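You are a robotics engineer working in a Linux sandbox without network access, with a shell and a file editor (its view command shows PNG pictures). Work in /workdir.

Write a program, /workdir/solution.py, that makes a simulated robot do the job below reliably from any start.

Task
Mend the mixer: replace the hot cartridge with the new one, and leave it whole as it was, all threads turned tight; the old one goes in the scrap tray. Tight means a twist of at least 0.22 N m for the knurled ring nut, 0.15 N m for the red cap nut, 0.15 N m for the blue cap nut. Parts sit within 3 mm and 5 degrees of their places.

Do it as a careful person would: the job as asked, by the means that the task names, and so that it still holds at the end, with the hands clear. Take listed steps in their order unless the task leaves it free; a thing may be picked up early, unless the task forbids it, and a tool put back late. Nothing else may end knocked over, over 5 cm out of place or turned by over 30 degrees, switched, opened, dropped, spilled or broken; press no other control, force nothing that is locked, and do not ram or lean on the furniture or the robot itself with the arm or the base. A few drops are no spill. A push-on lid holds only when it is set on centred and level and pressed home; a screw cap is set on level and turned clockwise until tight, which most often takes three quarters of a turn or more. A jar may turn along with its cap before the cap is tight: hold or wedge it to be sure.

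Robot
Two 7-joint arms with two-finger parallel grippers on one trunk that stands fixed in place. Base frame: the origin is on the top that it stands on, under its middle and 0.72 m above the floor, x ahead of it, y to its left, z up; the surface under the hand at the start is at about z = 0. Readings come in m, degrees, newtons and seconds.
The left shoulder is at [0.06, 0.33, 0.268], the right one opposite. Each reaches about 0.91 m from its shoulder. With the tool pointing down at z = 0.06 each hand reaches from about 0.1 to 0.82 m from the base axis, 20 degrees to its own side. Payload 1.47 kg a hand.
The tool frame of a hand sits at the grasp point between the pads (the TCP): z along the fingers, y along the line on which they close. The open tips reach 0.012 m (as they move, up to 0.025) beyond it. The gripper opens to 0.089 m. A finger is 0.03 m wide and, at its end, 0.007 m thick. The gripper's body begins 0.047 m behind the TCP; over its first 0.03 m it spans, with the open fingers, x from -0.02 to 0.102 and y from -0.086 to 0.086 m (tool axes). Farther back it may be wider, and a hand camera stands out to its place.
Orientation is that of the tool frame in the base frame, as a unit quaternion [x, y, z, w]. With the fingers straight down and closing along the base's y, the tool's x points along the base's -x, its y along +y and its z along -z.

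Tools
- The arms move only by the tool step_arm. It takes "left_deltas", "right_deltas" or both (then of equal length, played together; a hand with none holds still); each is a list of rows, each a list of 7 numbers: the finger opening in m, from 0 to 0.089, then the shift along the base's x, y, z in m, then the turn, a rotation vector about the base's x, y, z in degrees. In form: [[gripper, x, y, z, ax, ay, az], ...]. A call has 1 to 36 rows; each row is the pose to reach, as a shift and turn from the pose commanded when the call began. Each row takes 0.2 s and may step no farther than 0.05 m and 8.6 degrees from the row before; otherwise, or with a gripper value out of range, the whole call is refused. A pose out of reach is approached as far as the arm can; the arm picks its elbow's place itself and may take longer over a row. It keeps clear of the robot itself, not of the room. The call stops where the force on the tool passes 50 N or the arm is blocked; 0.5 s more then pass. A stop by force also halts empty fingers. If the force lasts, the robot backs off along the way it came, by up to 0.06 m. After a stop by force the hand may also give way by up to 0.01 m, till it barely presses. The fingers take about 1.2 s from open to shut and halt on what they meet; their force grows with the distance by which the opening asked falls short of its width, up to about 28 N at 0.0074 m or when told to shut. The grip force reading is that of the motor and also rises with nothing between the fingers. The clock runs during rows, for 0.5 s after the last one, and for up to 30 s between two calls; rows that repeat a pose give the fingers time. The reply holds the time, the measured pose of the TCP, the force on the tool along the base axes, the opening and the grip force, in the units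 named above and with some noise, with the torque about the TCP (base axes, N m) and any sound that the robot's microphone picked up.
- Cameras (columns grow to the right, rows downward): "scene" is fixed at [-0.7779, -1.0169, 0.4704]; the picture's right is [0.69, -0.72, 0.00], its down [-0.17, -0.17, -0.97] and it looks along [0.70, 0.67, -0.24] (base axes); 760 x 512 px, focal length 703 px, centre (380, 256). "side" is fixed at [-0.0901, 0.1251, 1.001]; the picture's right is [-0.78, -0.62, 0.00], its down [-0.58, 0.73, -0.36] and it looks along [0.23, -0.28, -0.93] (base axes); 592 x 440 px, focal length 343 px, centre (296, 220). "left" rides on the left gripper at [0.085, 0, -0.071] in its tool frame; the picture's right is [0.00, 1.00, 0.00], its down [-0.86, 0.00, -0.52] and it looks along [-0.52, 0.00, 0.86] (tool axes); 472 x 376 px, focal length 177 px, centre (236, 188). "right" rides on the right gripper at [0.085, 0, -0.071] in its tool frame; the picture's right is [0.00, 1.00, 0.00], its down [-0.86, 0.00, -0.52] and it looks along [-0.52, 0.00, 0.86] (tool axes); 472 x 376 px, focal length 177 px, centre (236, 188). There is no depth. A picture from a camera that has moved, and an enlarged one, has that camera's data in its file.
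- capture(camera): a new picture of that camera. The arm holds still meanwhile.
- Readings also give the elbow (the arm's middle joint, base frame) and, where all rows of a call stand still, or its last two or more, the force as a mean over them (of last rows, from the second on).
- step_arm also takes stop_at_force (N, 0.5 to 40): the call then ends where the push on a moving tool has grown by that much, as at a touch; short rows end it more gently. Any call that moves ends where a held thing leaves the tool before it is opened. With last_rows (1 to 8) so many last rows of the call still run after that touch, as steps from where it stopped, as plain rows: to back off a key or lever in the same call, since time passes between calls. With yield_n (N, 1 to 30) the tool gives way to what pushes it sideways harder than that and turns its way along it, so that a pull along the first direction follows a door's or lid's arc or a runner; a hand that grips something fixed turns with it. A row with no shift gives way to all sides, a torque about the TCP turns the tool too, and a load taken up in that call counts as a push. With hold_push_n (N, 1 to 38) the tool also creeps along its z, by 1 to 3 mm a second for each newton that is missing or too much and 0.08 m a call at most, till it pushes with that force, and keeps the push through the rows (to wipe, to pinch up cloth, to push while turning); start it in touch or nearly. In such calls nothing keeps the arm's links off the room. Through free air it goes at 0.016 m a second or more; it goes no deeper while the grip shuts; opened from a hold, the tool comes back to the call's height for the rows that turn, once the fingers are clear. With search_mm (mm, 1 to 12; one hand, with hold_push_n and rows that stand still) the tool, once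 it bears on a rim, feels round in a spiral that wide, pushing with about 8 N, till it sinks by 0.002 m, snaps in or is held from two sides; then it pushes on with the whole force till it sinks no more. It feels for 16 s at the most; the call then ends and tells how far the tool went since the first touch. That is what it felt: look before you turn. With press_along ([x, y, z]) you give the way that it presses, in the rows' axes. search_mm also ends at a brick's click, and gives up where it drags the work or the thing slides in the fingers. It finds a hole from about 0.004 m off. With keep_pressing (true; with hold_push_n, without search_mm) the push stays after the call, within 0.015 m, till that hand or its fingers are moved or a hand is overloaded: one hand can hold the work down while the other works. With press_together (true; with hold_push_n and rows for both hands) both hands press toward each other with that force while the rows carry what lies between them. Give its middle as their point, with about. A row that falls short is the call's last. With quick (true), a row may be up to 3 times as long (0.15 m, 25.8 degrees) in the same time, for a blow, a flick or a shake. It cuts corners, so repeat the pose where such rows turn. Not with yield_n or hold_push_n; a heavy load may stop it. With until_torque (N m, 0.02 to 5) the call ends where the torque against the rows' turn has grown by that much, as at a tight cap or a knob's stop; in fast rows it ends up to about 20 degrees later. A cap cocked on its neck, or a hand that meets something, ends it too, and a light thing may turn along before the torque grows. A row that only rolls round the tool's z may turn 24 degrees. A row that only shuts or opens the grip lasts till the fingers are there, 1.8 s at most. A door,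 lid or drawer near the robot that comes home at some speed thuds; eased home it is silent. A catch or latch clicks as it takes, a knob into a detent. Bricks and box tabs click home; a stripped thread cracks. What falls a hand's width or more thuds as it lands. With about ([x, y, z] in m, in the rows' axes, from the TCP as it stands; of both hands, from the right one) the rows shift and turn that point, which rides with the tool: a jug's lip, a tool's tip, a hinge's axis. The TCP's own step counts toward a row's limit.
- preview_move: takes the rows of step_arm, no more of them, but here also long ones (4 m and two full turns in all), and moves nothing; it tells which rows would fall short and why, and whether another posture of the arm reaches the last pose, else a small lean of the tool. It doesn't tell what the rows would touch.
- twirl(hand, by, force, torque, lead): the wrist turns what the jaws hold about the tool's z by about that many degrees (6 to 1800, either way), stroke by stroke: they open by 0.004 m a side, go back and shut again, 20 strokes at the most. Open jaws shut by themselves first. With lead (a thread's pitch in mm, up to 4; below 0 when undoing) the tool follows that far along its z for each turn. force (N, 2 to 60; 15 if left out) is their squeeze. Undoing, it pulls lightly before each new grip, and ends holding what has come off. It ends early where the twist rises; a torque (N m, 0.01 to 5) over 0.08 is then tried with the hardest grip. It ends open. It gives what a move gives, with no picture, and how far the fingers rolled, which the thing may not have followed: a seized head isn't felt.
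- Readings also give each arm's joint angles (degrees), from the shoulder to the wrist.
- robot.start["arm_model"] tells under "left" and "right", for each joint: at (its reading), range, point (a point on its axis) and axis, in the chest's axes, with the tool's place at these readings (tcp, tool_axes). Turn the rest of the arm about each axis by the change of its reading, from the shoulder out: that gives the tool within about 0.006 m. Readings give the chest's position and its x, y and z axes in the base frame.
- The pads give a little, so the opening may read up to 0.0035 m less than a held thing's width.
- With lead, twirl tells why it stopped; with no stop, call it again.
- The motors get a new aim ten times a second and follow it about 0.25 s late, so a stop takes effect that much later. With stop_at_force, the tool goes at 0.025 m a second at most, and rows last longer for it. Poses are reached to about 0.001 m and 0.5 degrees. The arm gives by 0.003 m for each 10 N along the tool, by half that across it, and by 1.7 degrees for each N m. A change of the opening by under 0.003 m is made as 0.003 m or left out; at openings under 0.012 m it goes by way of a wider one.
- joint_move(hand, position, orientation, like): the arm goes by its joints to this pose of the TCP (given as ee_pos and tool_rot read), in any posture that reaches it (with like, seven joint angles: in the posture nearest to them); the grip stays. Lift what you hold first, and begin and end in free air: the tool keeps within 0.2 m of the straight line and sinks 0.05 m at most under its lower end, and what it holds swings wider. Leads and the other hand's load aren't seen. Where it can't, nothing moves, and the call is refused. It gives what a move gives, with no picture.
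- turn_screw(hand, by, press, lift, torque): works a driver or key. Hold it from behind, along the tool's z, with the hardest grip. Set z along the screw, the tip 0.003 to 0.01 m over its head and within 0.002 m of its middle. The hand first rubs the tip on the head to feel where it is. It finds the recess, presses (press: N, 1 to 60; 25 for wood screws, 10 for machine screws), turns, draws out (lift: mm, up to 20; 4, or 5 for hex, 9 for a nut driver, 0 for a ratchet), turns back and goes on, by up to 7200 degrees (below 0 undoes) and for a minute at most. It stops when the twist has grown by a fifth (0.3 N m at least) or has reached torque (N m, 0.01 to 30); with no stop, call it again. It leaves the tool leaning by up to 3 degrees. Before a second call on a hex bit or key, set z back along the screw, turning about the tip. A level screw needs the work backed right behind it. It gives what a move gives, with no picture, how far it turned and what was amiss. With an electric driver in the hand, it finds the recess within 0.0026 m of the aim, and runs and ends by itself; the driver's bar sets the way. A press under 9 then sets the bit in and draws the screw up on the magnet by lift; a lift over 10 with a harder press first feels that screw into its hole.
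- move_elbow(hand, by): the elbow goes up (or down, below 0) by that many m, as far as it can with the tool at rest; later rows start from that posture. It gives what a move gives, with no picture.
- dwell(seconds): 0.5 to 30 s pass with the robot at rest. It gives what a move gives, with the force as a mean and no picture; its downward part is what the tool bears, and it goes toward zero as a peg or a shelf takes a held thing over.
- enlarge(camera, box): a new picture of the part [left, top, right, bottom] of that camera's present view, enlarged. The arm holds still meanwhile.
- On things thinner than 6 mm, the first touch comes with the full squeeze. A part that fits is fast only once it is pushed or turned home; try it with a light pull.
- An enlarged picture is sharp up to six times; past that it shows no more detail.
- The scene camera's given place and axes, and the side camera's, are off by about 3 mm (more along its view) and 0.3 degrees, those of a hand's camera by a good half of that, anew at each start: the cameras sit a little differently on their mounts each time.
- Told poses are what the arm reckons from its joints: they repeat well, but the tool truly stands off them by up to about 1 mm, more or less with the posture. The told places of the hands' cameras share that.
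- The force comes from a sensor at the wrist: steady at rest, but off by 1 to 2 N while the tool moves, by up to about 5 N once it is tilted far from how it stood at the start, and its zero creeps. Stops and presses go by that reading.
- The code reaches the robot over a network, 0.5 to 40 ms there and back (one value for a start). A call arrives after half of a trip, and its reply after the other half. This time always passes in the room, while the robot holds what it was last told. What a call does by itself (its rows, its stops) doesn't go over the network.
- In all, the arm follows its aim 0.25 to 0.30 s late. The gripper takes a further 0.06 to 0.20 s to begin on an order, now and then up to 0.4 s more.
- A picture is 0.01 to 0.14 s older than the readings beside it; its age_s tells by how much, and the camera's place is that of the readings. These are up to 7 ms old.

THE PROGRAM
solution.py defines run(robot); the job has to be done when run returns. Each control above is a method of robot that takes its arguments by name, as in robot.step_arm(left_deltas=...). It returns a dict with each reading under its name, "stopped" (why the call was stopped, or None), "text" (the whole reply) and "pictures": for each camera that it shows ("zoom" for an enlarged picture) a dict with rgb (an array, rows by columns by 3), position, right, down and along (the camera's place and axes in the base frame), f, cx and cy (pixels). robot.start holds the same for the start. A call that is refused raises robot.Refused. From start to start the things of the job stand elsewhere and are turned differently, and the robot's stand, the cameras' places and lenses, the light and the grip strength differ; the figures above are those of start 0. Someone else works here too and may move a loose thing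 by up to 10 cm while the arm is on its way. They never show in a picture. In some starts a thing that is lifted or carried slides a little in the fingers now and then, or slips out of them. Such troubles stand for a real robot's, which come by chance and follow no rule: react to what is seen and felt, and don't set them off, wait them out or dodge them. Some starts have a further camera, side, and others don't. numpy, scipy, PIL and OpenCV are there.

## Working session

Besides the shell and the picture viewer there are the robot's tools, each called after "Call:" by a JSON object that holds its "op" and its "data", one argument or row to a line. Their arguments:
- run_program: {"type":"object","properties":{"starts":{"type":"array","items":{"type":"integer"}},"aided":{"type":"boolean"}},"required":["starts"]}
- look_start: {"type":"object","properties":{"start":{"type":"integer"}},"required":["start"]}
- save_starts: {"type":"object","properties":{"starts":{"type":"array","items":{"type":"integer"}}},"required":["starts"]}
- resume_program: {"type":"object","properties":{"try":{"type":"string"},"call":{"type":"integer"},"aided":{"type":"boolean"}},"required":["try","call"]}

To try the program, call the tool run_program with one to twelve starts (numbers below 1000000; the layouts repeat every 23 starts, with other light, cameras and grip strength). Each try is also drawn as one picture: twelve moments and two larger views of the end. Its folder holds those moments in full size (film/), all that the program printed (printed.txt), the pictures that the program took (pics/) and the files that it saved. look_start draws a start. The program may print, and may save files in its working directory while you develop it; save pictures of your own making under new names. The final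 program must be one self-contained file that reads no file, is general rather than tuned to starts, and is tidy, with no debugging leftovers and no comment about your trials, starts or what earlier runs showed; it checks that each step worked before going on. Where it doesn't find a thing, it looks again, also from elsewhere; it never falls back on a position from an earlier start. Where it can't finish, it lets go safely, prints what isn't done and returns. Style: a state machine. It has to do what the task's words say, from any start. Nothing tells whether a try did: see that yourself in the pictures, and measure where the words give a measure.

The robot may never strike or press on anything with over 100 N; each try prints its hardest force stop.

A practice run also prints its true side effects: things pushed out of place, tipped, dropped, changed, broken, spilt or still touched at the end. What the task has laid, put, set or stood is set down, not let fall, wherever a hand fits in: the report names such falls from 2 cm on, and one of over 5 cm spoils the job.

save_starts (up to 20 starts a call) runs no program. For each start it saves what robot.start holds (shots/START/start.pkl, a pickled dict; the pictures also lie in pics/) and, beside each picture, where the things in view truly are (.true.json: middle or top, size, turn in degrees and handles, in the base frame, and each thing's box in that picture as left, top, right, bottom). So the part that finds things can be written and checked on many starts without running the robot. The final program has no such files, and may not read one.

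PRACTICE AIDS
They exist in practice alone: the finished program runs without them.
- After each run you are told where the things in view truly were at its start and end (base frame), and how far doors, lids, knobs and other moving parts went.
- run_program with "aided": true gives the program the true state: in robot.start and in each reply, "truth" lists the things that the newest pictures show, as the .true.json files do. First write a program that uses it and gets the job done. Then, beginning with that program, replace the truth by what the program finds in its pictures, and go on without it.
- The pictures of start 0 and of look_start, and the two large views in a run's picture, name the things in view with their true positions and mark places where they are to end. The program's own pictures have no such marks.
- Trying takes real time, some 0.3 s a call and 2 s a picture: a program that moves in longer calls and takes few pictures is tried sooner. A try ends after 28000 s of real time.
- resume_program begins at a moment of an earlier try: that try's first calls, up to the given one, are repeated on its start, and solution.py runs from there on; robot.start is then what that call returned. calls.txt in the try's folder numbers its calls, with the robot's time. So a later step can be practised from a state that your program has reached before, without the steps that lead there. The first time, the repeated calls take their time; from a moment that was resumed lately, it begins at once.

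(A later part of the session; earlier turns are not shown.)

```bash
cd /workdir && cat src/f_eyes.py
```

```text
# -------------------------------------------------------------------------------------- the eyes

PALM = np.s_[-31:-4, 150:320]   # where a hand's camera sees the grey of its own gripper
TILE = .04
LEANS = (25, 40), (55, 70), (110, 125), (140, 155)
END_ON = .55                    # the least cosine at which the end of a part is seen well
MOUTH = .26                     # a ring that is clearer than this is the mouth in its foot


class Eyes:
    """Finds things in the pictures of the hands' cameras."""

    def __init__(self, rig):
        self.rig = rig
        self.greys, self.overviews = {}, {}
        self.offsets = {hand: np.zeros(3) for hand in SIDE}     # of a camera from its told place, in the tool's axes
        self.floors = {}                                        # the poses and sizes of low, flat things
        self.doubts = []                                        # parts, and places where they were missed
        self.gauge = None                                       # the tool's axes when it last saw the valve

    def picture(self, arm, shot):
        return Picture(shot, self.greys[arm.hand], arm.pose.axes @ self.offsets[arm.hand])

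    def close_up(self, arm, point, reach):
        """An enlarged picture of what lies within reach of a point."""
        overview, tool = self.overviews[arm.hand]
        point, size = tool.world(arm.pose.local(point)), np.array(overview.tone.shape[1::-1])
        span = overview.project(point + np.vstack([np.eye(3), -np.eye(3)]) * reach)
        half = size * min(.5, (np.ptp(span, axis=0) / size).max() / 2)
        middle = np.clip(span.mean(axis=0), half, size - half)
        reply = self.rig.call("enlarge", camera=arm.hand, box=[round(x) for x in vec(middle - half, middle + half)])
        return self.picture(arm, reply["pictures"]["zoom"])

    def survey(self):
        """Where the mixer, the tray, the leaflet and the rack stand, seen from high above."""
        for hand, arm in self.rig.arms.items():
            shot = self.rig.call("capture", camera=hand)["pictures"][hand]
            self.greys.setdefault(hand, np.median(shot["rgb"][PALM], axis=(0, 1)))
            self.overviews[hand] = self.picture(arm, shot), arm.pose
        mixer = self.find(mixer_shape, range(-30, 31, 6), .008, .15, vec(0, -VALVE_SPACING / 2, 0))
        tray = self.find(tray_shape, range(0, 180, 12), .01, .085)
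        leaflet = self.find(leaflet_shape, range(-48, 49, 4), .012, .25)
        rack = self.find(rack_shape, range(0, 180, 10), .008, .09)
        self.floors = {"plate": (mixer and mixer.moved(mixer.axes[:, 1] * -VALVE_SPACING / 2), PLATE_SIZE),
                       "tray": (tray, vec(TRAY_SIZE[:2], TRAY_FLOOR)), "rack": (rack, RACK_SIZE),
                       "leaflet": (leaflet and leaflet.moved(leaflet.axes[:, 0] * LEAFLET_DEPTH / 2),
                                   vec(LEAFLET_DEPTH, LEAFLET_WIDTH, LEAFLET_FOOT))}
        return mixer, tray, leaflet, rack

    def find(self, shape, yaws, step, radius, middle=np.zeros(3)):
        """The pose of a big thing anywhere on the bench, or None."""
        poses = [standing(vec(.24, y, 0), yaw) for y in (-.42, 0, .42) for yaw in yaws]
        rough = fit([overview for overview, _ in self.overviews.values()], shape, poses, .22, step).pose
        pictures = [self.close_up(arm, rough.world(middle), radius + .03) for arm in self.rig.arms.values()]
        return refine(pictures, shape, rough, step, radius, middle).sure

    def mixer(self, arm, rough, cap):
        """The mixer's pose from near by: its yaw by the whole, its place by the cap on the hot valve."""
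        middle = vec(0, -VALVE_SPACING / 2, 0)
        whole = refine([self.close_up(arm, rough.world(middle), .17)], mixer_shape, rough, .004, .15, middle).pose
        picture = self.close_up(arm, whole.world(UP * CAP_TOP), .04)
        found = refine([picture], partial(part_shape, cap), whole.raised(cap.seat), .003).sure
        self.gauge = arm.pose.axes
        return found and found.raised(-cap.seat)

    def correct(self, arm, error):
        """Takes into account how far the valve truly is from where the arm's camera showed it."""
        self.offsets[arm.hand] = self.offsets[arm.hand] + error @ self.gauge

    def tray(self, arm, rough):
        picture = self.close_up(arm, rough.at, .2)
        rough = fit([picture], tray_shape, [rough.turned(UP * yaw, rough.at) for yaw in range(0, 180, 12)], .12, .01).pose
        tray = refine([picture], tray_shape, rough, .008, .085).sure
        self.floors["tray"] = tray, self.floors["tray"][1]
        return tray

    def in_tray(self, part, arm, tray):
        """Whether enough of a part's colour is seen inside the tray."""
        picture, shifts = self.close_up(arm, tray.at, .1), grid(TRAY_SIZE[1] / 2, .001)
        inside = tray.world(shifts[np.abs(shifts[:, 0]) < TRAY_SIZE[0] / 2] + UP * TRAY_SIZE[2] / 2)
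        return picture.sample(picture.colours[LOOKS[part.name].colour], inside[None]).sum() > 250

    def floor(self, point):
        """The point under a point on which a part would rest there."""
        tops = [size[2] for pose, size in self.floors.values()
                if pose and np.all(np.abs(pose.local(point))[:2] < size[:2] / 2 + .005)]
        return vec(point[:2], max(tops, default=0))

    def part_picture(self, part, arm, middle):
        return self.close_up(arm, middle, part.span + .025)

    def locate(self, part, arm, point):
        """The best sighting of a part that rests with its middle near a point."""
        middle, shape, floor = UP * part.height / 2, partial(part_shape, part), self.floor(point)
        picture = self.part_picture(part, arm, floor + middle)
        rough = [fit([picture], shape, [pose], max(TILE, part.rod) / 2, .0025) for pose in resting_poses(part, floor)]
        upright = [sighting for sighting in rough if not part.rod and abs(sighting.pose.axes[2, 2]) > .7]
        sightings = []
        for sighting in upright + sorted(rough[len(upright):], key=lambda sighting: -sighting.score)[:4]:
            pose, ray = sighting.pose, picture.eye - sighting.pose.world(middle)
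            pose = pose.moved(ray / ray[2] * (self.floor(pose.world(middle)) - floor)[2])
            radius = part.span if part.rod or abs(pose.axes[2, 2]) < .7 else None
            sightings.append(refine([picture], shape, pose, .002, radius, middle))
        best = best_of(Sighting(sighting.score * self.credit(part, sighting.pose, picture.eye), sighting.pose)
                       for sighting in sightings)
        if SURE / 3 < best.score < LIKELY and not part.rod:
            best = best_of([best, self.leaning(part, picture, floor)])
        return Sighting(best.score, self.right_way_round(part, picture, best.pose)) if part.cupped else best

    def leaning(self, part, picture, floor):
        """The best sighting of a part that has one end on a floor and the other against something."""
        shape, side, middle = partial(part_shape, part), vec(1, 0, 0), UP * part.height / 2
        props = self.rig.things("table", part.name) + TRUNK
        rough = [fit([picture], shape, [laid(part, floor, side, yaw, lean) for lean in leans], TILE, .004)
                 for yaw in range(0, 360, 15) for leans in LEANS]
        sightings = []
        for sighting in sorted(rough, key=lambda sighting: -sighting.score):
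            if len(sightings) == 4 or min(prop.distance(part.skin(sighting.pose)).min() for prop in props) > .01:
                continue
            for step in (.003, .0015, .0007, .0003):
                axis, turns = sighting.pose.axes[:, 2], np.degrees(step / part.span) * np.arange(-2, 3)
                poses = [laid(part, vec(sighting.pose.world(middle)[:2], floor[2]), side, yaw, lean)
                         for yaw in bearing(axis) + turns for lean in np.degrees(np.arccos(axis[2])) + turns]
                sighting = fit([picture], shape, poses, 2 * step, step)
            propped = min(prop.distance(part.skin(sighting.pose)).min() for prop in props) < .004
            sightings.append(Sighting(.9 * propped * sighting.score * self.credit(part, sighting.pose, picture.eye),
                                      sighting.pose))
        return best_of(sightings)

    def right_way_round(self, part, picture, pose):
        """Tells the ends of a cupped part apart by the mouth in its foot. In doubt, it points as it did."""
        middle, lies = UP * part.height / 2, abs(pose.axes[2, 2]) < .7
        poses = [refine([picture], partial(part_shape, part), end, .001, part.radius * lies, middle).pose
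                 for end in (pose, part.reversed(pose))]
        toward = unit(picture.eye - pose.world(middle))
        foot_first, top_first = sorted(poses, key=lambda end: end.axes[:, 2] @ toward)
        expected = top_first.axes[:, 2] @ part.pose.axes[:, 2]
        if top_first.axes[:, 2] @ toward < END_ON:
            return top_first if expected > 0 else foot_first
        mouth = picture.shows_ring(foot_first, LOOKS[part.name].holes[0])
        return foot_first if mouth > MOUTH + .08 * expected else top_first

    def end_on(self, part, arm):
        """The pose of a cupped part, the right way round, from a look at one of its ends."""
        seen = self.right_way_round(part, self.part_picture(part, arm, part.middle), part.pose)
        return part.pose if seen.axes[:, 2] @ part.pose.axes[:, 2] > 0 else part.reversed(part.pose)

    def credit(self, part, pose, eye):
        """How far a sighting is to be believed: a part is not seen off the bench, behind or inside
        anything, and less so where it has been missed before.

        A lever's rod looks like the spout, so it counts for less where that hides it.
        """
        middle = pose.world(UP * part.height / 2)
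        screens = self.screens("mixer", "neck", "leaflet", "rack", "robot's feet", "walls") + TRUNK
        depth = -min(solid.distance(part.skin(pose)).min() for solid in self.screens("mixer", "neck", "rack", "robot's feet"))
        misses = sum(other is part and length((point - middle)[:2]) < .025 for other, point in self.doubts)
        there = float(self.on_bench(middle) and in_sight(middle[None], eye, screens, .15)[0])
        if part.rod:
            rod = pose.world(rod_lines(part, eye, [0])[0])
            there *= ramp(in_sight(rod, eye, self.screens("mixer")).mean(), -.7, .8)
        return there * ramp(depth, .012, .003) * .88 ** misses

    def on_bench(self, points):
        return self.floors["plate"][0].local(points)[..., 0] > BENCH_EDGE

    def screens(self, *names):
        return [solid for name in names for solid in self.rig.solids[name]]

    def still_there(self, part, arm):
        """Whether a part is where it was last seen, as far as the fingers let the camera see it."""
        picture = self.part_picture(part, arm, part.middle)
        sighting = refine([picture], partial(part_shape, part), part.pose, .003)
        return sighting.score > SURE * .6 and sighting.pose.apart(part.pose) < .008

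    def spot(self, part, arm, point, reach):
        """The best sighting of a part within reach of a point."""
        picture, shape = self.close_up(arm, point * (1, 1, 0), reach), partial(part_shape, part)
        colour, tiles = picture.colours[LOOKS[part.name].colour], grid(reach, TILE) + vec(point[:2], part.radius)
        tiles = tiles[in_sight(tiles, picture.eye, self.screens("leaflet", "walls"), .3) & self.on_bench(tiles)]
        tiles = tiles[picture.sample(colour, tiles[:, None] + grid(TILE, .002)).max(axis=1) > .7]
        rough = [fit([picture], shape, resting_poses(part, self.floor(tile)), TILE / 2, .004) for tile in tiles]
        tried, best = [], best_of([])
        for sighting in sorted(rough, key=lambda sighting: -sighting.score):
            middle = sighting.pose.world(UP * part.height / 2)
            if sighting.score < SURE / 6 or len(tried) == 5 or best.score > CERTAIN:
                break
            apart = all(length((middle - other)[:2]) > TILE / 2 for other in tried)
            if apart and in_sight(middle[None], picture.eye, self.screens("mixer", "neck") + TRUNK, .15)[0]:
                tried.append(middle)
                best = best_of([best, self.locate(part, arm, middle)])
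        return best

    def rod_yaw(self, lever, arm):
        """The way that the rod of the lever on the valve points, or None."""
        picture = self.close_up(arm, lever.home.world(vec(lever.rod / 2, 0, ROD_HEIGHT)), .05)
        shape = partial(rod_shape, lever)
        poses = [lever.home.turned(UP * yaw, lever.home.at) for yaw in range(-40, 41, 2)]
        pose = refine([picture], shape, fit([picture], shape, poses, .002, .001).pose, .0006, lever.rod / 2,
                      vec(lever.rod * .7, 0, 0)).sure
        return pose and bearing(pose.axes[:, 0])

    def bare_spots(self):
        """The places where the bench was seen to be bare."""
        spots = np.array([(x, y, 0) for x in np.arange(.16, .44, .02) for y in np.arange(-.6, .6, .02)])
        bare = [overview.sample(overview.colours["wood"], spots[:, None] + grid(.02, .004)).mean(axis=1)
                for overview, _ in self.overviews.values()]
        return spots[np.max(bare, axis=0) > .9]
```

```bash
cd /workdir && cat src/e_vision.py
```

```text
# ------------------------------------------------------------------------- pictures and shapes

FAINT_EDGE = .04    # an edge of this strength counts half
SURE = .42          # a match that scores more is taken for the thing
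LIKELY = .5         # with more than this, it is no use to look farther off
CERTAIN = .6        # with more than this, it is no use to look for a better one


def ramp(value, none, full):
    return np.clip((value - none) / (full - none), 0, 1)


def colour_maps(tone):
    """How much each pixel looks like each material. Its tone is the log of its colour over a grey."""
    red, blue, light = tone[..., 0] - tone[..., 1], tone[..., 2] - tone[..., 1], tone.max(axis=-1)
    warm, purple = red - blue, red + blue
    grey = ramp(np.hypot(red, blue), .17, .1)
    return {"red": ramp(purple, .3, .5) * ramp(red, .2, .4),
            "blue": ramp(warm, -.25, -.55),
            "brass": ramp(purple, -.15, -.4) * ramp(red, 0, .1),
            "green": ramp(purple, -.1, -.2) * ramp(red, .1, 0),
            "orange": ramp(red, .38, .48) * ramp(np.abs(purple - .25), .4, .25),
            "wood": ramp(warm, .1, .18) * ramp(red, .55, .4) * ramp(np.abs(purple - .1), .3, .2),
            "chrome": grey * ramp(light, -1.4, -.9),
            "white": grey * ramp(light, -.7, -.35),
            "slate": grey * ramp(light, -.2, -.5),
            "lit": ramp(light, -.75, -.45),
            "dark": ramp(light, -.4, -.8)}


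def line(start, end, count=6):
    return np.linspace(vec(start), vec(end), count + 1)


def circle(middle, radius, count=24):
    angles = np.linspace(0, 2 * np.pi, count + 1)
    return middle + radius * np.column_stack([np.cos(angles), np.sin(angles), 0 * angles])


def rectangle(size, height):
    corners = np.array([(1, 1, 0), (-1, 1, 0), (-1, -1, 0), (1, -1, 0), (1, 1, 0)]) * vec(size[:2], 0) / 2 + UP * height
    return np.vstack([line(a, b)[:-1] for a, b in zip(corners, corners[1:])] + [corners[:1]])


def grid(reach, step):
    """Level shifts, step apart, that cover a square."""
    ticks = np.arange(-round(reach / step), round(reach / step) + 1) * step
    return np.array([(x, y, 0) for x in ticks for y in ticks])


def in_sight(points, eye, solids, far=.08):
    """Which points have none of the solids in front of them."""
    rays = points[:, None] + unit(eye - points)[:, None] * np.linspace(0, far ** .5, 14)[:, None] ** 2
    return np.min([solid.distance(rays).min(axis=1) for solid in solids] + [np.ones(len(points))], axis=0) > -.0004


def strokes_of(edges):
    return np.vstack([np.stack([edge[:-1], edge[1:]], axis=1) for edge in edges])


def all_of(scores):
    """A score that is high only where all of these are."""
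    return np.exp(np.log(np.maximum(scores, .01)).mean(axis=0))


class Marks:
    """What a thing looks like in its own frame: strokes along its edges, and points of known colours.

    Those that its own solids hide from the eye are left out. Each group of key edges has to be seen.
    """

    def __init__(self, edges, patches, eye=UP, solids=(), keys=()):
        outlines = [strokes_of(group) for group in (edges, *keys)]
        self.outlines = [strokes[in_sight(strokes.mean(axis=1), eye, solids)] for strokes in outlines]
        self.patches = {}
        for colour, points in patches:
            points = points[in_sight(points, eye, solids)]
            if len(points):
                self.patches[colour] = np.vstack([self.patches.get(colour, points[:0]), points])


class Picture:
    def __init__(self, shot, grey, offset):
        lens = np.array([[shot["f"], 0, shot["cx"] - .5], [0, shot["f"], shot["cy"] - .5], [0, 0, 1]])
        self.view = lens @ np.array([shot["right"], shot["down"], shot["along"]])
        self.eye, self.focal_length = vec(shot["position"]) + offset, shot["f"]
        self.tone = np.log(cv2.GaussianBlur(np.float32(shot["rgb"]), (0, 0), .7) / np.float32(grey) + .03)
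        self.colours, self.edge_maps = colour_maps(self.tone), {}

    def project(self, points):
        rays = np.float32((points - self.eye) @ self.view.T)
        return rays[..., :2] / np.maximum(rays[..., 2:], 1e-3)

    def sample(self, image, points):
        """The values of an image at a table of points; 0 outside it."""
        return cv2.remap(image, self.project(points), None, cv2.INTER_LINEAR)

    def edges(self, blur):
        """For each pixel a vector as long as its edge is clear (up to 1), at twice that edge's angle."""
        blur = 2 ** (round(2 * np.log2(max(blur, .7))) / 2)
        if blur not in self.edge_maps:
            down, right = np.gradient(cv2.GaussianBlur(self.tone, (0, 0), blur) * np.float32(blur), axis=(0, 1))
            xx, yy, xy = ((a * b).mean(axis=-1) for a, b in ((right, right), (down, down), (right, down)))
            nearby = cv2.dilate(xx + yy, np.ones((2 * round(1.5 * blur) + 1,) * 2))
            self.edge_maps[blur] = np.dstack([yy - xx, -2 * xy]) / (nearby + FAINT_EDGE ** 2)[..., None]
        return self.edge_maps[blur]

    def clarity(self, strokes, pose, shifts, step):
        """How clearly, up to 1, each stroke is seen as an edge at each shift; and its share of their length."""
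        strokes = pose.world(strokes)
        right, down = np.diff(self.project(strokes), axis=1)[:, 0].T
        lengths = np.hypot(right, down) + 1e-6
        wanted = np.column_stack([right ** 2 - down ** 2, 2 * right * down]) / lengths[:, None] ** 2
        blur = step / 2 * self.focal_length / length(pose.at - self.eye)
        seen = self.sample(self.edges(blur), strokes.mean(axis=1) + shifts[:, None])
        return np.einsum("snk,nk->sn", seen, wanted), lengths / lengths.sum()

    def match(self, marks, pose, shifts, step):
        """How well, from 0 to 1, both the edges and the colours of a thing are seen at each shift."""
        edges = [np.dot(*self.clarity(strokes, pose, shifts, step)) for strokes in marks.outlines if len(strokes)]
        colours = [self.sample(self.colours[colour], pose.world(points) + shifts[:, None]).mean(axis=1)
                   for colour, points in marks.patches.items()] or [.3]
        return np.sqrt(all_of(edges or [np.zeros(len(shifts))]) * all_of(colours))

    def shows_ring(self, pose, radius):
        """How clearly the greater part of a round edge is seen."""
        rings = [strokes_of([circle(np.zeros(3), radius + error, 36)]) for error in (-.0003, 0, .0003)]
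        return max(np.median(self.clarity(ring, pose, grid(.0005, .0005), .0005)[0], axis=1).max() for ring in rings)


@dataclass(frozen=True)
class Sighting:
    score: float
    pose: Pose

    @property
    def sure(self):
        """Its pose, if there is no doubt about it."""
        return self.pose if self.score > SURE else None


def best_of(sightings):
    return max(sightings, key=lambda sighting: sighting.score, default=Sighting(0.0, None))


def fit(pictures, shape, poses, reach, step):
    """The best match of a shape within reach of any of the poses. shape(eye, up) gives its marks."""
    shifts, sightings = grid(reach, step), []
    for pose in poses:
        scores = [picture.match(shape(pose.local(picture.eye), pose.axes[2]), pose, shifts, step) for picture in pictures]
        scores = np.linalg.norm(scores, ord=4, axis=0)
        sightings.append(Sighting(scores.max(), pose.moved(shifts[scores.argmax()])))
    return best_of(sightings)


def refine(pictures, shape, pose, step, radius=None, pivot=np.zeros(3)):
    """Makes a match finer and finer. A thing that reaches out to a radius is also turned."""
    while True:
        yaws = np.degrees(step / radius) * np.arange(-2, 3) if radius else [0]
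        sighting = fit(pictures, shape, [pose.turned(UP * yaw, pose.world(pivot)) for yaw in yaws], 2 * step, step)
        pose, step = sighting.pose, step / 2
        if step < .00015:
            return sighting


@dataclass(frozen=True)
class Look:
    bands: list                 # (top, radius, colour), from the foot up
    holes: tuple = (0, 0)       # the radii of the holes in its foot and its top
    inner: tuple = ()           # the radius and the height of a hole that is seen through its open foot

    @property
    def colour(self):
        return self.bands[-1][2]


LOOKS = {
    "red cap nut": Look([(.0145, .012, "red")], (.0044, 0)),
    "lever": Look([(.0175, .014, "chrome")], (.0045, .0045)),
    "shroud": Look([(.0325, .023, "chrome")], (.0195, .0047), (.0056, .033)),
    "ring nut": Look([(.0255, .019, "brass")], (.0158, .0077), (.0083, .023)),
    "old cartridge": Look([(.008, .01, None), (.037, .01, "green"), (.047, .007, None), (.078, .004, "green")]),
    "new cartridge": Look([(.008, .01, "red"), (.037, .01, "brass"), (.047, .007, "red"), (.078, .004, "brass")]),
}


def rod_lines(part, eye, offsets):
    """Lines along a lever's rod, so far from its axis as the eye sees it."""
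    across = unit(np.cross(vec(1, 0, 0), eye - UP * ROD_HEIGHT))
    return [line((part.radius + .003, 0, ROD_HEIGHT), (part.rod, 0, ROD_HEIGHT), 10) + across * offset
            for offset in offsets]


def rod_shape(lever, eye, up):
    """A chrome rod shows streaks of light along its length."""
    lines = rod_lines(lever, eye, np.linspace(-.0025, .0025, 5))
    return Marks(lines, [("chrome", lines[2])])


def hole_rims(part, eye):
    """The rims of the holes that the eye sees, all drawn on the end that faces it."""
    look, from_top = LOOKS[part.name], int(eye[2] > 0)
    if abs(unit(eye)[2]) < .3 or not look.holes[from_top]:
        return []
    rims = [circle(UP * part.height * from_top, look.holes[from_top])]
    if look.inner and not from_top:
        radius, height = look.inner
        rims.append(eye + (circle(UP * height, radius) - eye) * eye[2] / (eye[2] - height))
    return [rim for rim in rims if length(rim[:, :2]).max() < look.holes[from_top] + .0001]


def part_shape(part, eye, up):
    """Upright sides of chrome and upright ends of brass mirror the bench, so their colour is not looked for.

    Lying chrome is told from anything else that is pale by its two rims and the streaks between them,
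    and a lever by its hub, its hole and its rod.
    """
    look = LOOKS[part.name]
    edges, patches, solids, bottom, toward, stands = [], [], [], 0.0, bearing(eye), abs(up[2]) > .7
    for top, radius, colour in look.bands:
        solids.append(Cylinder(UP * bottom, UP * top, radius))
        mirror = colour == "chrome" and stands
        for height, outward, hole in zip((bottom, top), (-1, 1), look.holes):
            if not mirror or outward * up[2] > 0:
                edges.append(circle(UP * height, radius))
            if outward * unit(eye)[2] > .3 and (stands or colour not in ("chrome", "brass")):
                rings = [(hole + radius) / 2] + [ring for ring in (.25 * radius, .8 * radius) if ring > hole]
                patches += [(colour, circle(UP * height, ring, 8)) for ring in rings]
                if part.cupped and outward == 1 and up[2] > .7:
                    patches.append(("lit", circle(UP * height, rings[0] if hole else rings[1], 8)))
        if not mirror:
            side = line(UP * bottom, UP * top)
            edges += [side + heading(toward + angle) * radius for angle in (-90, 90)]
            if length(unit(eye)[:2]) > .35:
                patches += [(shade, side[1:-1] + heading(toward + angle) * radius) for angle in (-25, 0, 25)
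                            for shade in ((colour, "lit") if colour == "chrome" else (colour,))]
        bottom = top
    for rim in hole_rims(part, eye):
        edges.append(rim)
        if stands and np.ptp(rim[:, 0]) < part.radius:
            patches.append(("dark", (rim[::6] + 2 * rim[1:].mean(axis=0)) / 3))
    keys = []
    if look.colour == "chrome" and not stands:
        streaks = [side[1:-1] + heading(toward + angle) * part.radius for angle in range(-60, 61, 10)]
        keys = [edges[:1], edges[1:2], streaks]
    if part.rod:
        keys = (keys or [[edge] for edge in edges]) + [rod_lines(part, eye, (-.0025, .0025))]
        edges += keys[-1]
        patches += [(shade, rod_lines(part, eye, [0])[0] + up * ROD_RADIUS / 2) for shade in ("chrome", "lit")]
    return Marks(edges, [patch for patch in patches if patch[0]], eye, solids, keys)


def mixer_shape(eye, up):
    caps = [vec(0, y, CAP_TOP - .002) for y in (0, -VALVE_SPACING)]
    middle = vec(0, -VALVE_SPACING / 2, 0)
    return Marks([middle + rectangle(PLATE_SIZE, PLATE_SIZE[2])] + [circle(cap - UP * .003, .012, 12) for cap in caps],
                 [("red", circle(caps[0], .006, 6)), ("blue", circle(caps[1], .006, 6)),
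                  ("white", middle + rectangle(PLATE_SIZE - .03, PLATE_SIZE[2]))])


def tray_shape(eye, up):
    rim = TRAY_SIZE[2]
    beyond = eye + (rectangle(TRAY_SIZE + .012, rim) - eye) * eye[2] / (eye[2] - rim)
    return Marks([rectangle(TRAY_SIZE - .003, rim), rectangle(TRAY_SIZE - .007, 0)],
                 [("orange", rectangle(TRAY_SIZE - .014, rim)), ("wood", beyond)],
                 eye, [box(UP * rim / 2, TRAY_SIZE - (.007, .007, 0))])


def rack_shape(eye, up):
    cups = [circle(vec(0, y, CUP_TOP), CUP_RADIUS - .001, 12) for y in CUP_PLACES]
    return Marks([rectangle(RACK_SIZE, RACK_SIZE[2])] + cups,
                 [("slate", rectangle(RACK_SIZE - .014, RACK_SIZE[2])), ("wood", rectangle(RACK_SIZE + .03, 0))])


def leaflet_shape(eye, up):
    half, slope = vec(0, LEAFLET_WIDTH / 2, 0), vec(LEAFLET_LEAN, 0, LEAFLET_HEIGHT) / 2
    front = line(-half, half, 20)
    ends = [line(half * side, half * side + slope, 12) for side in (-1, 1)]
    beside = [line(half * side, half * side + slope * (1, 1, side * eye[1] < half[1]), 20) for side in (-1.06, 1.06)]
    return Marks([front] + 2 * ends,
                 [("white", points * (1, .95, 1)) for points in ends + [front + slope * .08]]
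                 + [("wood", points) for points in beside + [front - vec(.012, 0, 0)]])


def resting_poses(part, floor):
    """The ways in which a part can rest on a floor, with its middle over a point."""
    yaws = range(0, 360, 10 if part.rod else 15)
    if part.rod:
        return [standing(floor, yaw) for yaw in yaws] + [laid(part, floor, heading(100), yaw, 90) for yaw in yaws]
    upturned = [part.reversed(standing(floor))] if part.cupped else []
    return [standing(floor)] + upturned + [laid(part, floor, vec(1, 0, 0), yaw, 90) for yaw in yaws]
```

```bash
cd /workdir && cat src/a_geometry.py src/b_model.py
```

```text
"""Mend the mixer: swap the hot cartridge and put every part back as it was.

The program is a state machine (class Mender, at the end). Under it lie, in this order: geometry,
a model of the arms and of the bench to plan clear moves with, the arm's moves, and vision.
Lengths are in m, angles in degrees, forces in N; places are in the robot's base frame.
"""
import enum
from contextlib import contextmanager
from dataclasses import dataclass, replace
from functools import lru_cache, partial
from itertools import compress, product

import cv2
import numpy as np
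from scipy.spatial.transform import Rotation

# ---------------------------------------------------------------------------------- geometry

UP = np.array([0.0, 0.0, 1.0])


def vec(*parts):
    return np.hstack(parts).astype(float)


def length(v):
    return np.linalg.norm(v, axis=-1)


def unit(v):
    return v / length(v)[..., None]


def heading(yaw):
    """The level unit vector at this angle from the base's x."""
    return vec(np.cos(np.radians(yaw)), np.sin(np.radians(yaw)), 0)


def bearing(v):
    return np.degrees(np.arctan2(v[..., 1], v[..., 0]))


def wrap(angle):
    return (angle + 180.0) % 360.0 - 180.0


def turn(rotation_vector):
    return Rotation.from_rotvec(rotation_vector, degrees=True).as_matrix()


def turn_between(start, end):
    """The rotation vector that takes one orientation to another."""
    return Rotation.from_matrix(end @ np.swapaxes(start, -1, -2)).as_rotvec(degrees=True)


def attitude(yaw, tilt=0.0):
    """Fingers down, the camera's side toward yaw, and the hand leaning to that side by tilt."""
    return turn(UP * yaw) @ np.diag([1.0, -1.0, -1.0]) @ turn(vec(0, -tilt, 0))


@dataclass(frozen=True)
class Pose:
    at: np.ndarray
    axes: np.ndarray

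    def moved(self, shift):
        return Pose(self.at + shift, self.axes)

    def raised(self, height):
        return self.moved(UP * height)

    def turned(self, rotation_vector, about):
        rotation = turn(rotation_vector)
        return Pose(about + rotation @ (self.at - about), rotation @ self.axes)

    def toward(self, other, share):
        rotation = turn(turn_between(self.axes, other.axes) * share)
        return Pose(self.at + (other.at - self.at) * share, rotation @ self.axes)

    def apart(self, other):
        """How far off another pose is, with a degree counted as a millimetre."""
        return np.hypot(length(other.at - self.at), length(turn_between(self.axes, other.axes)) / 1000)

    def world(self, local):
        return self.at + local @ self.axes.T

    def local(self, world):
        return (world - self.at) @ self.axes

    def carrying(self, other):
        """The pose of something that has the other pose in this frame."""
        return Pose(self.world(other.at), self.axes @ other.axes)

    def inverse(self):
        return Pose(-self.at @ self.axes, self.axes.T)


def stacked(poses):
    return np.array([pose.at for pose in poses]), np.array([pose.axes for pose in poses])


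class Cylinder:
    def __init__(self, start, end, radius):
        self.middle, self.axis = (start + end) / 2, unit(end - start)
        self.half, self.radius = length(end - start) / 2, radius

    def distance(self, points):
        offset = points - self.middle
        along = offset @ self.axis
        side = length(offset - along[..., None] * self.axis) - self.radius
        end = np.abs(along) - self.half
        outside = np.hypot(np.maximum(side, 0), np.maximum(end, 0))
        return outside + np.minimum(np.maximum(side, end), 0)


class Block:
    """A convex solid, given by a point on each face and that face's outward direction."""

    def __init__(self, faces):
        self.normals = unit(np.array([normal for _, normal in faces], float))
        self.levels = np.sum(self.normals * np.array([point for point, _ in faces]), axis=1)

    def distance(self, points):
        return np.max(points @ self.normals.T - self.levels, axis=-1)


def box(middle, size, yaw=0.0):
    return Block([(middle + sign * axis * extent / 2, sign * axis)
                  for axis, extent in zip(turn(UP * yaw).T, size) for sign in (-1, 1)])


def post(place, radius, top):
    return Cylinder(vec(place[:2], -0.05), vec(place[:2], top), radius)


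# ---------------------------------------------------------------------------- the robot's body

SIDE = {"left": -1, "right": 1}
LINK_OFFSETS = np.array([[0, 0, 0], [0, 0, 0], [0, 0, .293], [.0525, 0, 0], [-.0775, 0, .3425],
                         [0, 0, 0], [-.076, 0, .097]])
FLANGE_TO_TCP, FINGER_WIDTH = 0.15, 0.03
CAMERA_MOUNT = vec(.085, 0, -.071)
JOINT_LOW = np.array([-167, -108, -167, 8, -167, -87, -167.0])
JOINT_HIGH = np.array([167, 110, 167, 173, 167, 170, 167.0])
LINK_BALLS = {  # joint: balls (x, y, z, radius) that cover the link which it turns, on the right arm
    0: [(0, 0, -.06, .05), (0, 0, 0, .054)],
    1: [(0, .07, 0, .05), (0, .07, .07, .05), (0, .03, .13, .05), (0, 0, .18, .048)],
    2: [(0, -.015, -.06, .048), (0, -.05, -.02, .048), (.0525, -.065, 0, .048)],
    3: [(0, 0, 0, .048), (-.06, 0, .015, .048), (-.0775, 0, .07, .046), (-.0775, 0, .13, .044),
        (-.0775, 0, .19, .042)],
    4: [(0, -.025, -.11, .042), (0, -.065, -.06, .038), (0, -.065, 0, .04), (0, 0, 0, .042)],
    5: [(-.038, 0, 0, .042), (-.076, 0, -.02, .042), (-.076, 0, .03, .042), (-.076, 0, .075, .04)],
}
POLE = [Cylinder(vec(0, 0, .05), vec(-.2, 0, .77), .027), box(vec(-.17, 0, .82), (.2, .16, .2))]
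FEET = [post(vec(0, 0), .052, .06), box(vec(-.018, 0, .098), (.186, .052, .022)),
        post(vec(.06, .33), .064, .012), post(vec(.06, -.33), .064, .012)]


def shoulder(hand):
    return vec(.06, -.33 * SIDE[hand], .268)


def column(hand):
    """The post that an arm stands on, with the berth that the robot gives it."""
    return [post(shoulder(hand) + shift, .046, .2) for shift in (0, vec(.017, -.006 * SIDE[hand], 0))]


TRUNK = POLE + column("left") + column("right")


def link_frames(hand, postures):
    """For each joint and then the tool: its places and axes in these postures."""
    angles = np.radians(np.atleast_2d(postures))
    at = np.tile(shoulder(hand), (len(angles), 1))
    axes = np.tile(np.eye(3), (len(angles), 1, 1))
    frames = []
    for joint, offset in enumerate(LINK_OFFSETS):
        at = at + axes @ offset
        axes = axes @ Rotation.from_rotvec(angles[:, [joint]] * joint_axis(hand, joint)).as_matrix()
        frames.append((at, axes))
    return frames + [(at + axes @ (UP * FLANGE_TO_TCP), axes @ np.diag([-1.0, -1.0, 1.0]))]


def joint_axis(hand, joint):
    return vec(0, 1, 0) if joint % 2 else UP * SIDE[hand]


def tool_pose(hand, posture):
    at, axes = link_frames(hand, posture)[-1]
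    return Pose(at[0], axes[0])


def solve_postures(hand, poses, seeds=None):
    """Elbow-up joint angles for each of the poses, and which of the poses they do reach."""
    goal_at, goal_axes = stacked(poses)
    if seeds is None:
        way = bearing(goal_at - goal_axes[:, :, 2] * .25 - shoulder(hand))
        seeds = np.tile([0, 5, 0, 110, 0, 65, 0.0], (len(poses), 1))
        seeds[:, 0] = SIDE[hand] * way
        seeds[:, 6] = SIDE[hand] * wrap(way - bearing(goal_axes[:, :, 1]) - 90)
    postures = np.clip(seeds * np.ones((len(poses), 1)), JOINT_LOW, JOINT_HIGH)
    ease = np.tile([1, 1, .15, 1, 1, 1, 1], (len(poses), 1))
    for _ in range(40):
        frames = link_frames(hand, postures)
        at, axes = frames[-1]
        miss = np.hstack([goal_at - at, .3 * np.radians(turn_between(axes, goal_axes))])
        if length(miss).max() < 2e-5:
            break
        jacobian = np.empty((len(poses), 6, 7))
        for joint, (origin, frame) in enumerate(frames[:7]):
            axis = frame @ joint_axis(hand, joint)
            jacobian[:, :, joint] = np.hstack([np.cross(axis, at - origin), .3 * axis])
        jacobian *= ease[:, None, :]
        normal = jacobian @ jacobian.transpose(0, 2, 1) + 2e-5 * np.eye(6)
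        step = (jacobian.transpose(0, 2, 1) @ np.linalg.solve(normal, miss[..., None]))[..., 0]
        step = np.degrees(step * ease)
        wanted = postures + step / np.maximum(1, np.abs(step).max(axis=1, keepdims=True) / 15)
        postures = np.clip(wanted, JOINT_LOW, JOINT_HIGH)
        ease[wanted != postures] *= .5
    return postures, length(miss) < 2e-4


def tip_reach(opening):
    """How far the finger tips stand out beyond the TCP."""
    return np.sqrt(.055 ** 2 - (opening / 2 - .009) ** 2) - .030


def grip_pose(point, yaw, tilt, width, shift=0.0):
    """The pose in which the edge of the finger tips, shift from its middle, lies at the point."""
    axes = attitude(yaw, tilt)
    return Pose(point - axes @ vec(shift, 0, tip_reach(width)), axes)


def view_pose(point, yaw, slant, distance):
    """A pose from which the hand's camera sees a point from the side of yaw, slant off the upright."""
    axes = attitude(yaw, max(0, slant - 30))
    camera = point + distance * (heading(yaw) * np.sin(np.radians(slant)) + UP * np.cos(np.radians(slant)))
    return Pose(camera - axes @ CAMERA_MOUNT, axes)


@lru_cache(64)
def finger_balls(opening):
    tip, half = tip_reach(opening), opening / 2
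    balls = []
    for side in (-1, 1):
        for x in np.linspace(-.0125, .0125, 5):
            balls += [(x, side * (half + .0035), tip - back, .0035) for back in (.0035, .009)]
        for x in (-.01, 0, .01):
            balls += [(x, side * (half + .007), tip - back, .007) for back in (.017, .028, .04)]
    return np.array(balls)


def palm_balls(opening):
    tip, half = tip_reach(opening), opening / 2
    knuckle = vec(0, half + .036, tip - .075)
    balls = [(.091, 0, -.085, .019), (.072, 0, -.1, .013), (.05, 0, -.118, .013)]
    balls += [(-.045, y, z, .014) for y in (-.012, .012) for z in (-.09, -.11)]
    for side in (-1, 1):
        for start in (vec(0, half + .016, tip - .045), vec(0, .035, -.09)):
            balls += [vec(point * (1, side, 1), .011) for point in np.linspace(start, knuckle, 4)]
        for z, thick, wide in ((-.06, .016, .038), (-.085, .018, .037), (-.11, .021, .034), (-.137, .023, .03)):
            balls += [(x * thick, side * y * wide, z, .014) for x, y in ((1, .3), (.6, 1), (-.6, 1), (-1, .3))]
    return np.array(balls)


def placed(balls, at, axes):
    """Balls that ride on a frame, for each of that frame's places."""
    centres = at[:, None, :] + balls[:, :3] @ axes.transpose(0, 2, 1)
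    return np.concatenate([centres, np.broadcast_to(balls[:, 3:], centres.shape[:2] + (1,))], axis=2)


def arm_balls(hand, frames, joints):
    mirror = vec(1, SIDE[hand], 1, 1)
    return np.concatenate([placed(np.array(LINK_BALLS[j]) * mirror, *frames[j]) for j in joints], axis=1)


class Balls:
    def __init__(self, balls):
        self.balls = balls

    def distance(self, points):
        centres = self.balls[:, :3]
        square = np.sum(points ** 2, -1)[..., None] - 2 * points @ centres.T + np.sum(centres ** 2, -1)
        return np.min(np.sqrt(np.maximum(square, 0)) - self.balls[:, 3], axis=-1)


def gap(balls, solids):
    """The least distance between any of the balls and any of the solids, for each set of balls."""
    gaps = [np.min(solid.distance(balls[..., :3]) - balls[..., 3], axis=-1) for solid in solids]
    return np.min(gaps + [np.ones(balls.shape[:-2])], axis=0)
```

```bash
cd /workdir && cat src/d_parts.py; cat ed.py; cat sm.sh
```

```text
# ------------------------------------------------------------------------ the mixer and its parts


class Place(enum.Enum):
    SCREWED = "screwed on the valve"
    ON_VALVE = "on the valve"
    PROUD = "in the valve, but maybe not home"
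    IN_HAND = "in the hand"
    ON_BENCH = "on the bench"
    IN_TRAY = "in the scrap tray"
    LOST = "lost from sight"


@dataclass(frozen=True)
class Reach:
    """How a hand gets at a part on a valve: leaning by tilt, from any side between two yaws."""
    tilt: float
    low: float
    high: float

    @property
    def middle(self):
        return (self.low + self.high) / 2


class Use(enum.IntEnum):
    """What a grip is good for, the best first."""
    FIT = enum.auto()       # putting the part on the valve
    STAND = enum.auto()     # standing it on its foot
    SHIFT = enum.auto()     # laying it where it is easier to get at
    FREE = enum.auto()      # the same, from a tight corner


@dataclass(frozen=True)
class Pick:
    """How a hand takes a part from the bench."""
    grip: Pose              # of the tool, in the part's frame
    back: np.ndarray        # the way back from it
    width: float            # of the part between the fingers
    gape: float             # their opening on the way there
    use: Use


@dataclass(eq=False)
class Part:
    """A round part. Its own frame lies in the middle of its foot, with z along its axis."""
    name: str
    radius: float
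    height: float
    seat: float             # the height of its foot when it is in place on the valve
    hold: float             # how far above its foot the fingers end when they hold it
    width: float            # its width there
    tight: float = 0.0      # the twist that its thread needs, in N m
    rod: float = 0.0        # how far a rod stands out from its axis, along its x
    over: float = 0.0       # the height that its foot must pass to come off the valve
    leeway: float = .008    # stopped higher than this over its seat, it has caught on an edge
    place: Place = Place.ON_VALVE
    pose: Pose = None       # where it was last seen or put
    home: Pose = None       # where it sits in the whole mixer
    reach: Reach = None
    undone: float = 0.0     # how far it has been turned back from tight
    proud: float = 0.0      # how far over its seat it was felt to have stuck

    @property
    def middle(self):
        return self.pose.world(UP * self.height / 2)

    @property
    def span(self):
        """How far it reaches from its middle."""
        return max(self.height / 2, self.radius, self.rod)

    @property
    def loose(self):
        """Its pose when it lies on the valve without being screwed down."""
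        return self.home.raised(THREAD_LENGTH if self.tight else self.proud)

    @property
    def lifted(self):
        """Its pose when it hangs just clear of the valve."""
        return self.home.raised(self.over + TRAVEL_ROOM - self.seat)

    @property
    def gape(self):
        """The opening with which the fingers pass round it."""
        return 2 * self.radius + .014

    @property
    def ease(self):
        """The opening with which they just clear it where they hold it."""
        return self.width + .009

    def grip(self, yaw, tilt):
        """The tool's pose in the part's frame."""
        return grip_pose(UP * (self.hold + FINGER_WIDTH / 2 * np.sin(np.radians(tilt))), yaw, tilt, self.width)

    @property
    def steady(self):
        """How far it may lean when it is let go, and still settle on its foot."""
        return 44.0 if self.rod else 30.0 if self.height < 2 * self.radius else 0.0

    @property
    def push_fit(self):
        return self.over == NECK_TOP

    @property
    def cupped(self):
        """Whether it looks alike both ways round, but for the mouth in its foot."""
        return bool(self.steady) and not self.rod

    def reversed(self, pose):
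        """The same pose, end for end."""
        return pose.turned(pose.axes[:, 1] * 180, pose.world(UP * self.height / 2))

    def turning_grip(self, up, next_up, share, roll):
        """A grip for turning it from one side up to another: the hand lies between the two, by
        share, and the finger tips reach as deep as the bench lets them both before and after."""
        across = unit(np.cross(up, next_up))
        back = turn(across * np.degrees(np.arccos(up @ next_up)) * share) @ up
        axes = np.column_stack([np.cross(back, across), across, -back]) @ turn(UP * roll)
        floors = [self.hold if side[2] > .99 else TIP_ROOM + self.underside(side) for side in (up, next_up)]
        levels = floors + FINGER_WIDTH / 2 * np.abs(np.array([up, next_up]) @ axes[:, 0])
        levels[1] += 2 * self.radius * max(0, -back @ next_up)
        tips = np.linalg.solve([up, next_up, across], vec(levels, 0))
        return Pose(tips + back * tip_reach(self.width), axes)

    def face_grips(self, up):
        """Grips on the upper half of its two faces, for a lever that lies on its rim."""
        at = UP * self.height / 2 + up * (.005 + tip_reach(self.height))
        return [Pose(at, np.column_stack([np.cross(up, across), across, -up])) for across in (UP, -UP)]

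    def odd_grips(self, up):
        """All manner of grips, with their widths and costs, for lifting it with any side up from a tight corner."""
        sides = [side for side in (heading(bearing(up) + yaw) for yaw in range(0, 360, 15)) if abs(side @ up) < .55]
        holds = [(UP * z, 2 * self.radius if z < CARTRIDGE_BODY else self.width, side) for side in sides
                 for z in np.linspace(.005, self.height - .005, 2 + int(self.height / .012))]
        for sign in (-1, 1):
            holds += [(UP * self.height / 2, self.height, UP * sign)] * bool(abs(up[2]) < .7)
            holds += [(vec(x, 0, ROD_HEIGHT), 2 * ROD_RADIUS, vec(0, sign, 0)) for x in np.arange(.035, self.rod, .018)]
        for (middle, width, across), tilt, shift in product(holds, range(-60, 61, 12), (0, -.011, .011)):
            back = turn(across * tilt) @ unit(up - across * (up @ across))
            axes = np.column_stack([np.cross(back, across), across, -back])
            point = middle + axes[:, 0] * shift
            corner = np.abs(up @ axes) @ vec(FINGER_WIDTH / 2, width / 2 + .01, 0)
            depth = min(.005, (point @ up - corner - self.underside(up) - LEAST_TIP_ROOM) / (back @ up))
            if depth > .002:
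                cost = abs(shift) / 4 + (1 - back @ up) / 100 + abs(across @ up) / 100
                yield Pose(point + back * (tip_reach(width) - depth), axes), width, cost

    def underside(self, up):
        """The level of its lowest point, with some side up."""
        rims = (0, self.radius), (min(self.height, CARTRIDGE_BODY), self.radius), (self.height, self.width / 2)
        return min(height * up[2] - radius * length(up[:2]) for height, radius in rims)

    def skin(self, pose):
        """Points all over its wall."""
        heights = np.linspace(0, self.height, 7)
        radii = np.where(heights < CARTRIDGE_BODY, self.radius, self.width / 2)
        return pose.world(np.array([UP * height + heading(yaw) * radius
                                    for height, radius in zip(heights, radii) for yaw in range(0, 360, 20)]))

    def balls(self, pose):
        inset = min(self.radius, self.height / 2)
        count = int(np.ceil((self.height - 2 * inset) / self.radius)) + 1
        balls = [(0, 0, z, self.radius + .002) for z in np.linspace(inset, self.height - inset, count)]
        balls += [(x, 0, self.height / 2, .005) for x in np.arange(self.rod, self.radius, -.008)]
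        balls = np.array(balls)
        return np.column_stack([pose.world(balls[:, :3]), balls[:, 3]])

    def solids(self, pose):
        solids = [Cylinder(pose.at, pose.world(UP * self.height), self.width / 2)]
        if self.height > CARTRIDGE_BODY:
            solids += [Cylinder(pose.at, pose.world(UP * top), radius)
                       for top, radius in ((CARTRIDGE_BODY, self.radius), (SEAL_TOP, SEAL_RADIUS))]
        if self.rod:
            solids.append(Cylinder(*pose.world(np.array([[0, 0, ROD_HEIGHT], [self.rod, 0, ROD_HEIGHT]])), ROD_RADIUS))
        return solids


@dataclass(frozen=True)
class Load:
    part: Part
    pose: Pose      # of the part, in the tool's frame
    width: float    # where the fingers hold it
    gape: float     # the opening that lets it go


def standing(foot, yaw=0.0):
    return Pose(foot, turn(UP * yaw))


def laid(part, floor, side, yaw, lean):
    """A part that leans over a point on a floor, with its top toward yaw and one side of it up."""
    axes = turn(UP * yaw) @ turn(vec(0, lean, 0)) @ turn(UP * (180 - bearing(side)))
    return Pose(floor - axes[:, 2] * (1, 1, 0) * part.height / 2 - UP * part.underside(axes[2]), axes)


def make_parts():
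    return (Part("red cap nut", .012, .016, .098, .002, .024, over=STEM_TOP, tight=.15, leeway=.003, place=Place.SCREWED),
            Part("lever", .014, .018, .080, .003, .028, over=STEM_TOP, rod=.058),
            Part("shroud", .023, .036, .044, .011, .046, over=STEM_TOP),
            Part("ring nut", .019, .026, .045, .004, .038, over=STEM_TOP, tight=.22, place=Place.SCREWED),
            Part("old cartridge", .01, .078, .030, .05, .008, over=NECK_TOP),
            Part("new cartridge", .01, .078, .030, .05, .008, over=NECK_TOP, leeway=.0255, place=Place.ON_BENCH))


THREAD_LENGTH = .004
TIP_ROOM, LEAST_TIP_ROOM = .004, .0028      # between the finger tips and the bench
CARTRIDGE_BODY, SEAL_TOP, SEAL_RADIUS, PUSH_FIT = .037, .047, .007, .022
VALVE_SPACING = .15
ROD_HEIGHT, ROD_RADIUS = .009, .0035
CAP_TOP, STEM_TOP, NECK_TOP, FLANGE_TOP = .114, .108, .059, .044
PLATE_SIZE = vec(.14, .28, .008)
SPOUT = ((0, 0), (.12, 0), (.146, -.013), (.161, -.032), (.166, -.05), (.166, -.105), (.158, -.122), (.138, -.131),
         (.106, -.131), (.086, -.131))


def mixer_solids(mixer):
    """The fixed bulk of the mixer. Its frame lies under the hot valve, with -y toward the cold one."""
    middle, cold = -VALVE_SPACING / 2, mixer.world(vec(0, -VALVE_SPACING, 0))
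    spout = mixer.world(np.array([vec(x, y + middle, .028) for x, y in SPOUT]))
    return [box(mixer.world(vec(0, middle, 0)), PLATE_SIZE * (1, 1, 2), bearing(mixer.axes[:, 0])),
            post(mixer.at, .024, FLANGE_TOP), post(cold, .024, .08), post(cold, .0145, CAP_TOP),
            Cylinder(cold + UP * .089, cold + mixer.axes @ vec(-.058, 0, .089), .004),
            Cylinder(mixer.at + UP * .028, cold + UP * .028, .012),
            Cylinder(spout[0], spout[0] + mixer.axes[:, 0] * .055, .015),
            Cylinder(*spout[-2:], .011), *(Cylinder(a, b, .0095) for a, b in zip(spout, spout[1:]))]


def neck_solid(mixer):
    return post(mixer.at, .015, NECK_TOP)


TRAY_SIZE, TRAY_FLOOR = vec(.10, .13, .03), .004


def tray_solids(tray):
    """The tray's floor and walls. Its frame lies under its middle, with y along its length."""
    yaw, (wide, long, high) = bearing(tray.axes[:, 0]), TRAY_SIZE
    return [box(tray.at, (wide, long, 2 * TRAY_FLOOR), yaw),
            *(box(tray.world(vec(side * wide / 2, 0, 0)), (.008, long, 2 * high), yaw) for side in (-1, 1)),
            *(box(tray.world(vec(0, side * long / 2, 0)), (wide, .008, 2 * high), yaw) for side in (-1, 1))]


RACK_SIZE, CUP_PLACES, CUP_RADIUS, CUP_TOP = vec(.044, .148, .006), (-.05, 0, .05), .014, .018


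def rack_solids(rack):
    """The rack's base and cups. Its frame lies under its middle, with y along its length."""
    return [box(rack.at, RACK_SIZE * (1, 1, 2), bearing(rack.axes[:, 0])),
            *(post(rack.world(vec(0, y, 0)), CUP_RADIUS, CUP_TOP) for y in CUP_PLACES)]


BENCH_EDGE = -.125      # on the robot's side, from the middle of the mixer


def bench_limits(mixer):
    """Bounds that keep the arms over the bench and off the walls round it."""
    middle = mixer.world(vec(0, -VALVE_SPACING / 2, 0))
    return [Block([(middle + mixer.axes @ edge, -(mixer.axes @ edge))])
            for edge in (vec(.545, 0, 0), vec(0, .71, 0), vec(0, -.8, 0))]


LEAFLET_WIDTH, LEAFLET_DEPTH, LEAFLET_HEIGHT, LEAFLET_LEAN = .42, .195, .265, .144
LEAFLET_PROP, LEAFLET_FOOT, LEAFLET_SPARE = .30, .002, .004


def leaflet_solids(foot):
    """The leaflet's panel and its prop. The frame lies in the middle of its lower edge, with x toward its back."""
    face, back = unit(vec(-LEAFLET_HEIGHT, 0, LEAFLET_LEAN)), vec(1, 0, 0)
    solids = []
    for width, rear in ((LEAFLET_WIDTH, (face * -.004, -face)), (LEAFLET_PROP, (back * LEAFLET_DEPTH, back))):
        faces = [(np.zeros(3), face), (UP * LEAFLET_HEIGHT, UP), rear]
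        faces += [(vec(0, side * width / 2, 0), vec(0, side, 0)) for side in (-1, 1)]
        solids.append(Block([(foot.world(point + way * LEAFLET_SPARE), foot.axes @ way) for point, way in faces]))
    return solids


def sub(f,a,b,n=1):
    s=open(f).read();assert s.count(a)>=1,(f,a[:60]);open(f,'w').write(s.replace(a,b) if n==0 else s.replace(a,b,n))
def between(f,a,b,new):
    s=open(f).read();i=s.index(a);j=s.index(b,i);open(f,'w').write(s[:i]+new+s[j:])
G='src/a_geometry.py';B='src/b_model.py';A='src/c_arm.py';P='src/d_parts.py';V='src/e_vision.py';M='src/g_mender.py'
#!/bin/bash
# sm.sh run: the story of a run in brief
grep -E '^!!|   E spot|^@ (make_room|withdraw)' runs/$1/log.txt | sed -E 's/ score / s/; s/\[ +/[/g; s/ +/ /g; s/ t=.*//' | cut -c1-${2:-170} | uniq | head -${3:-40}
```

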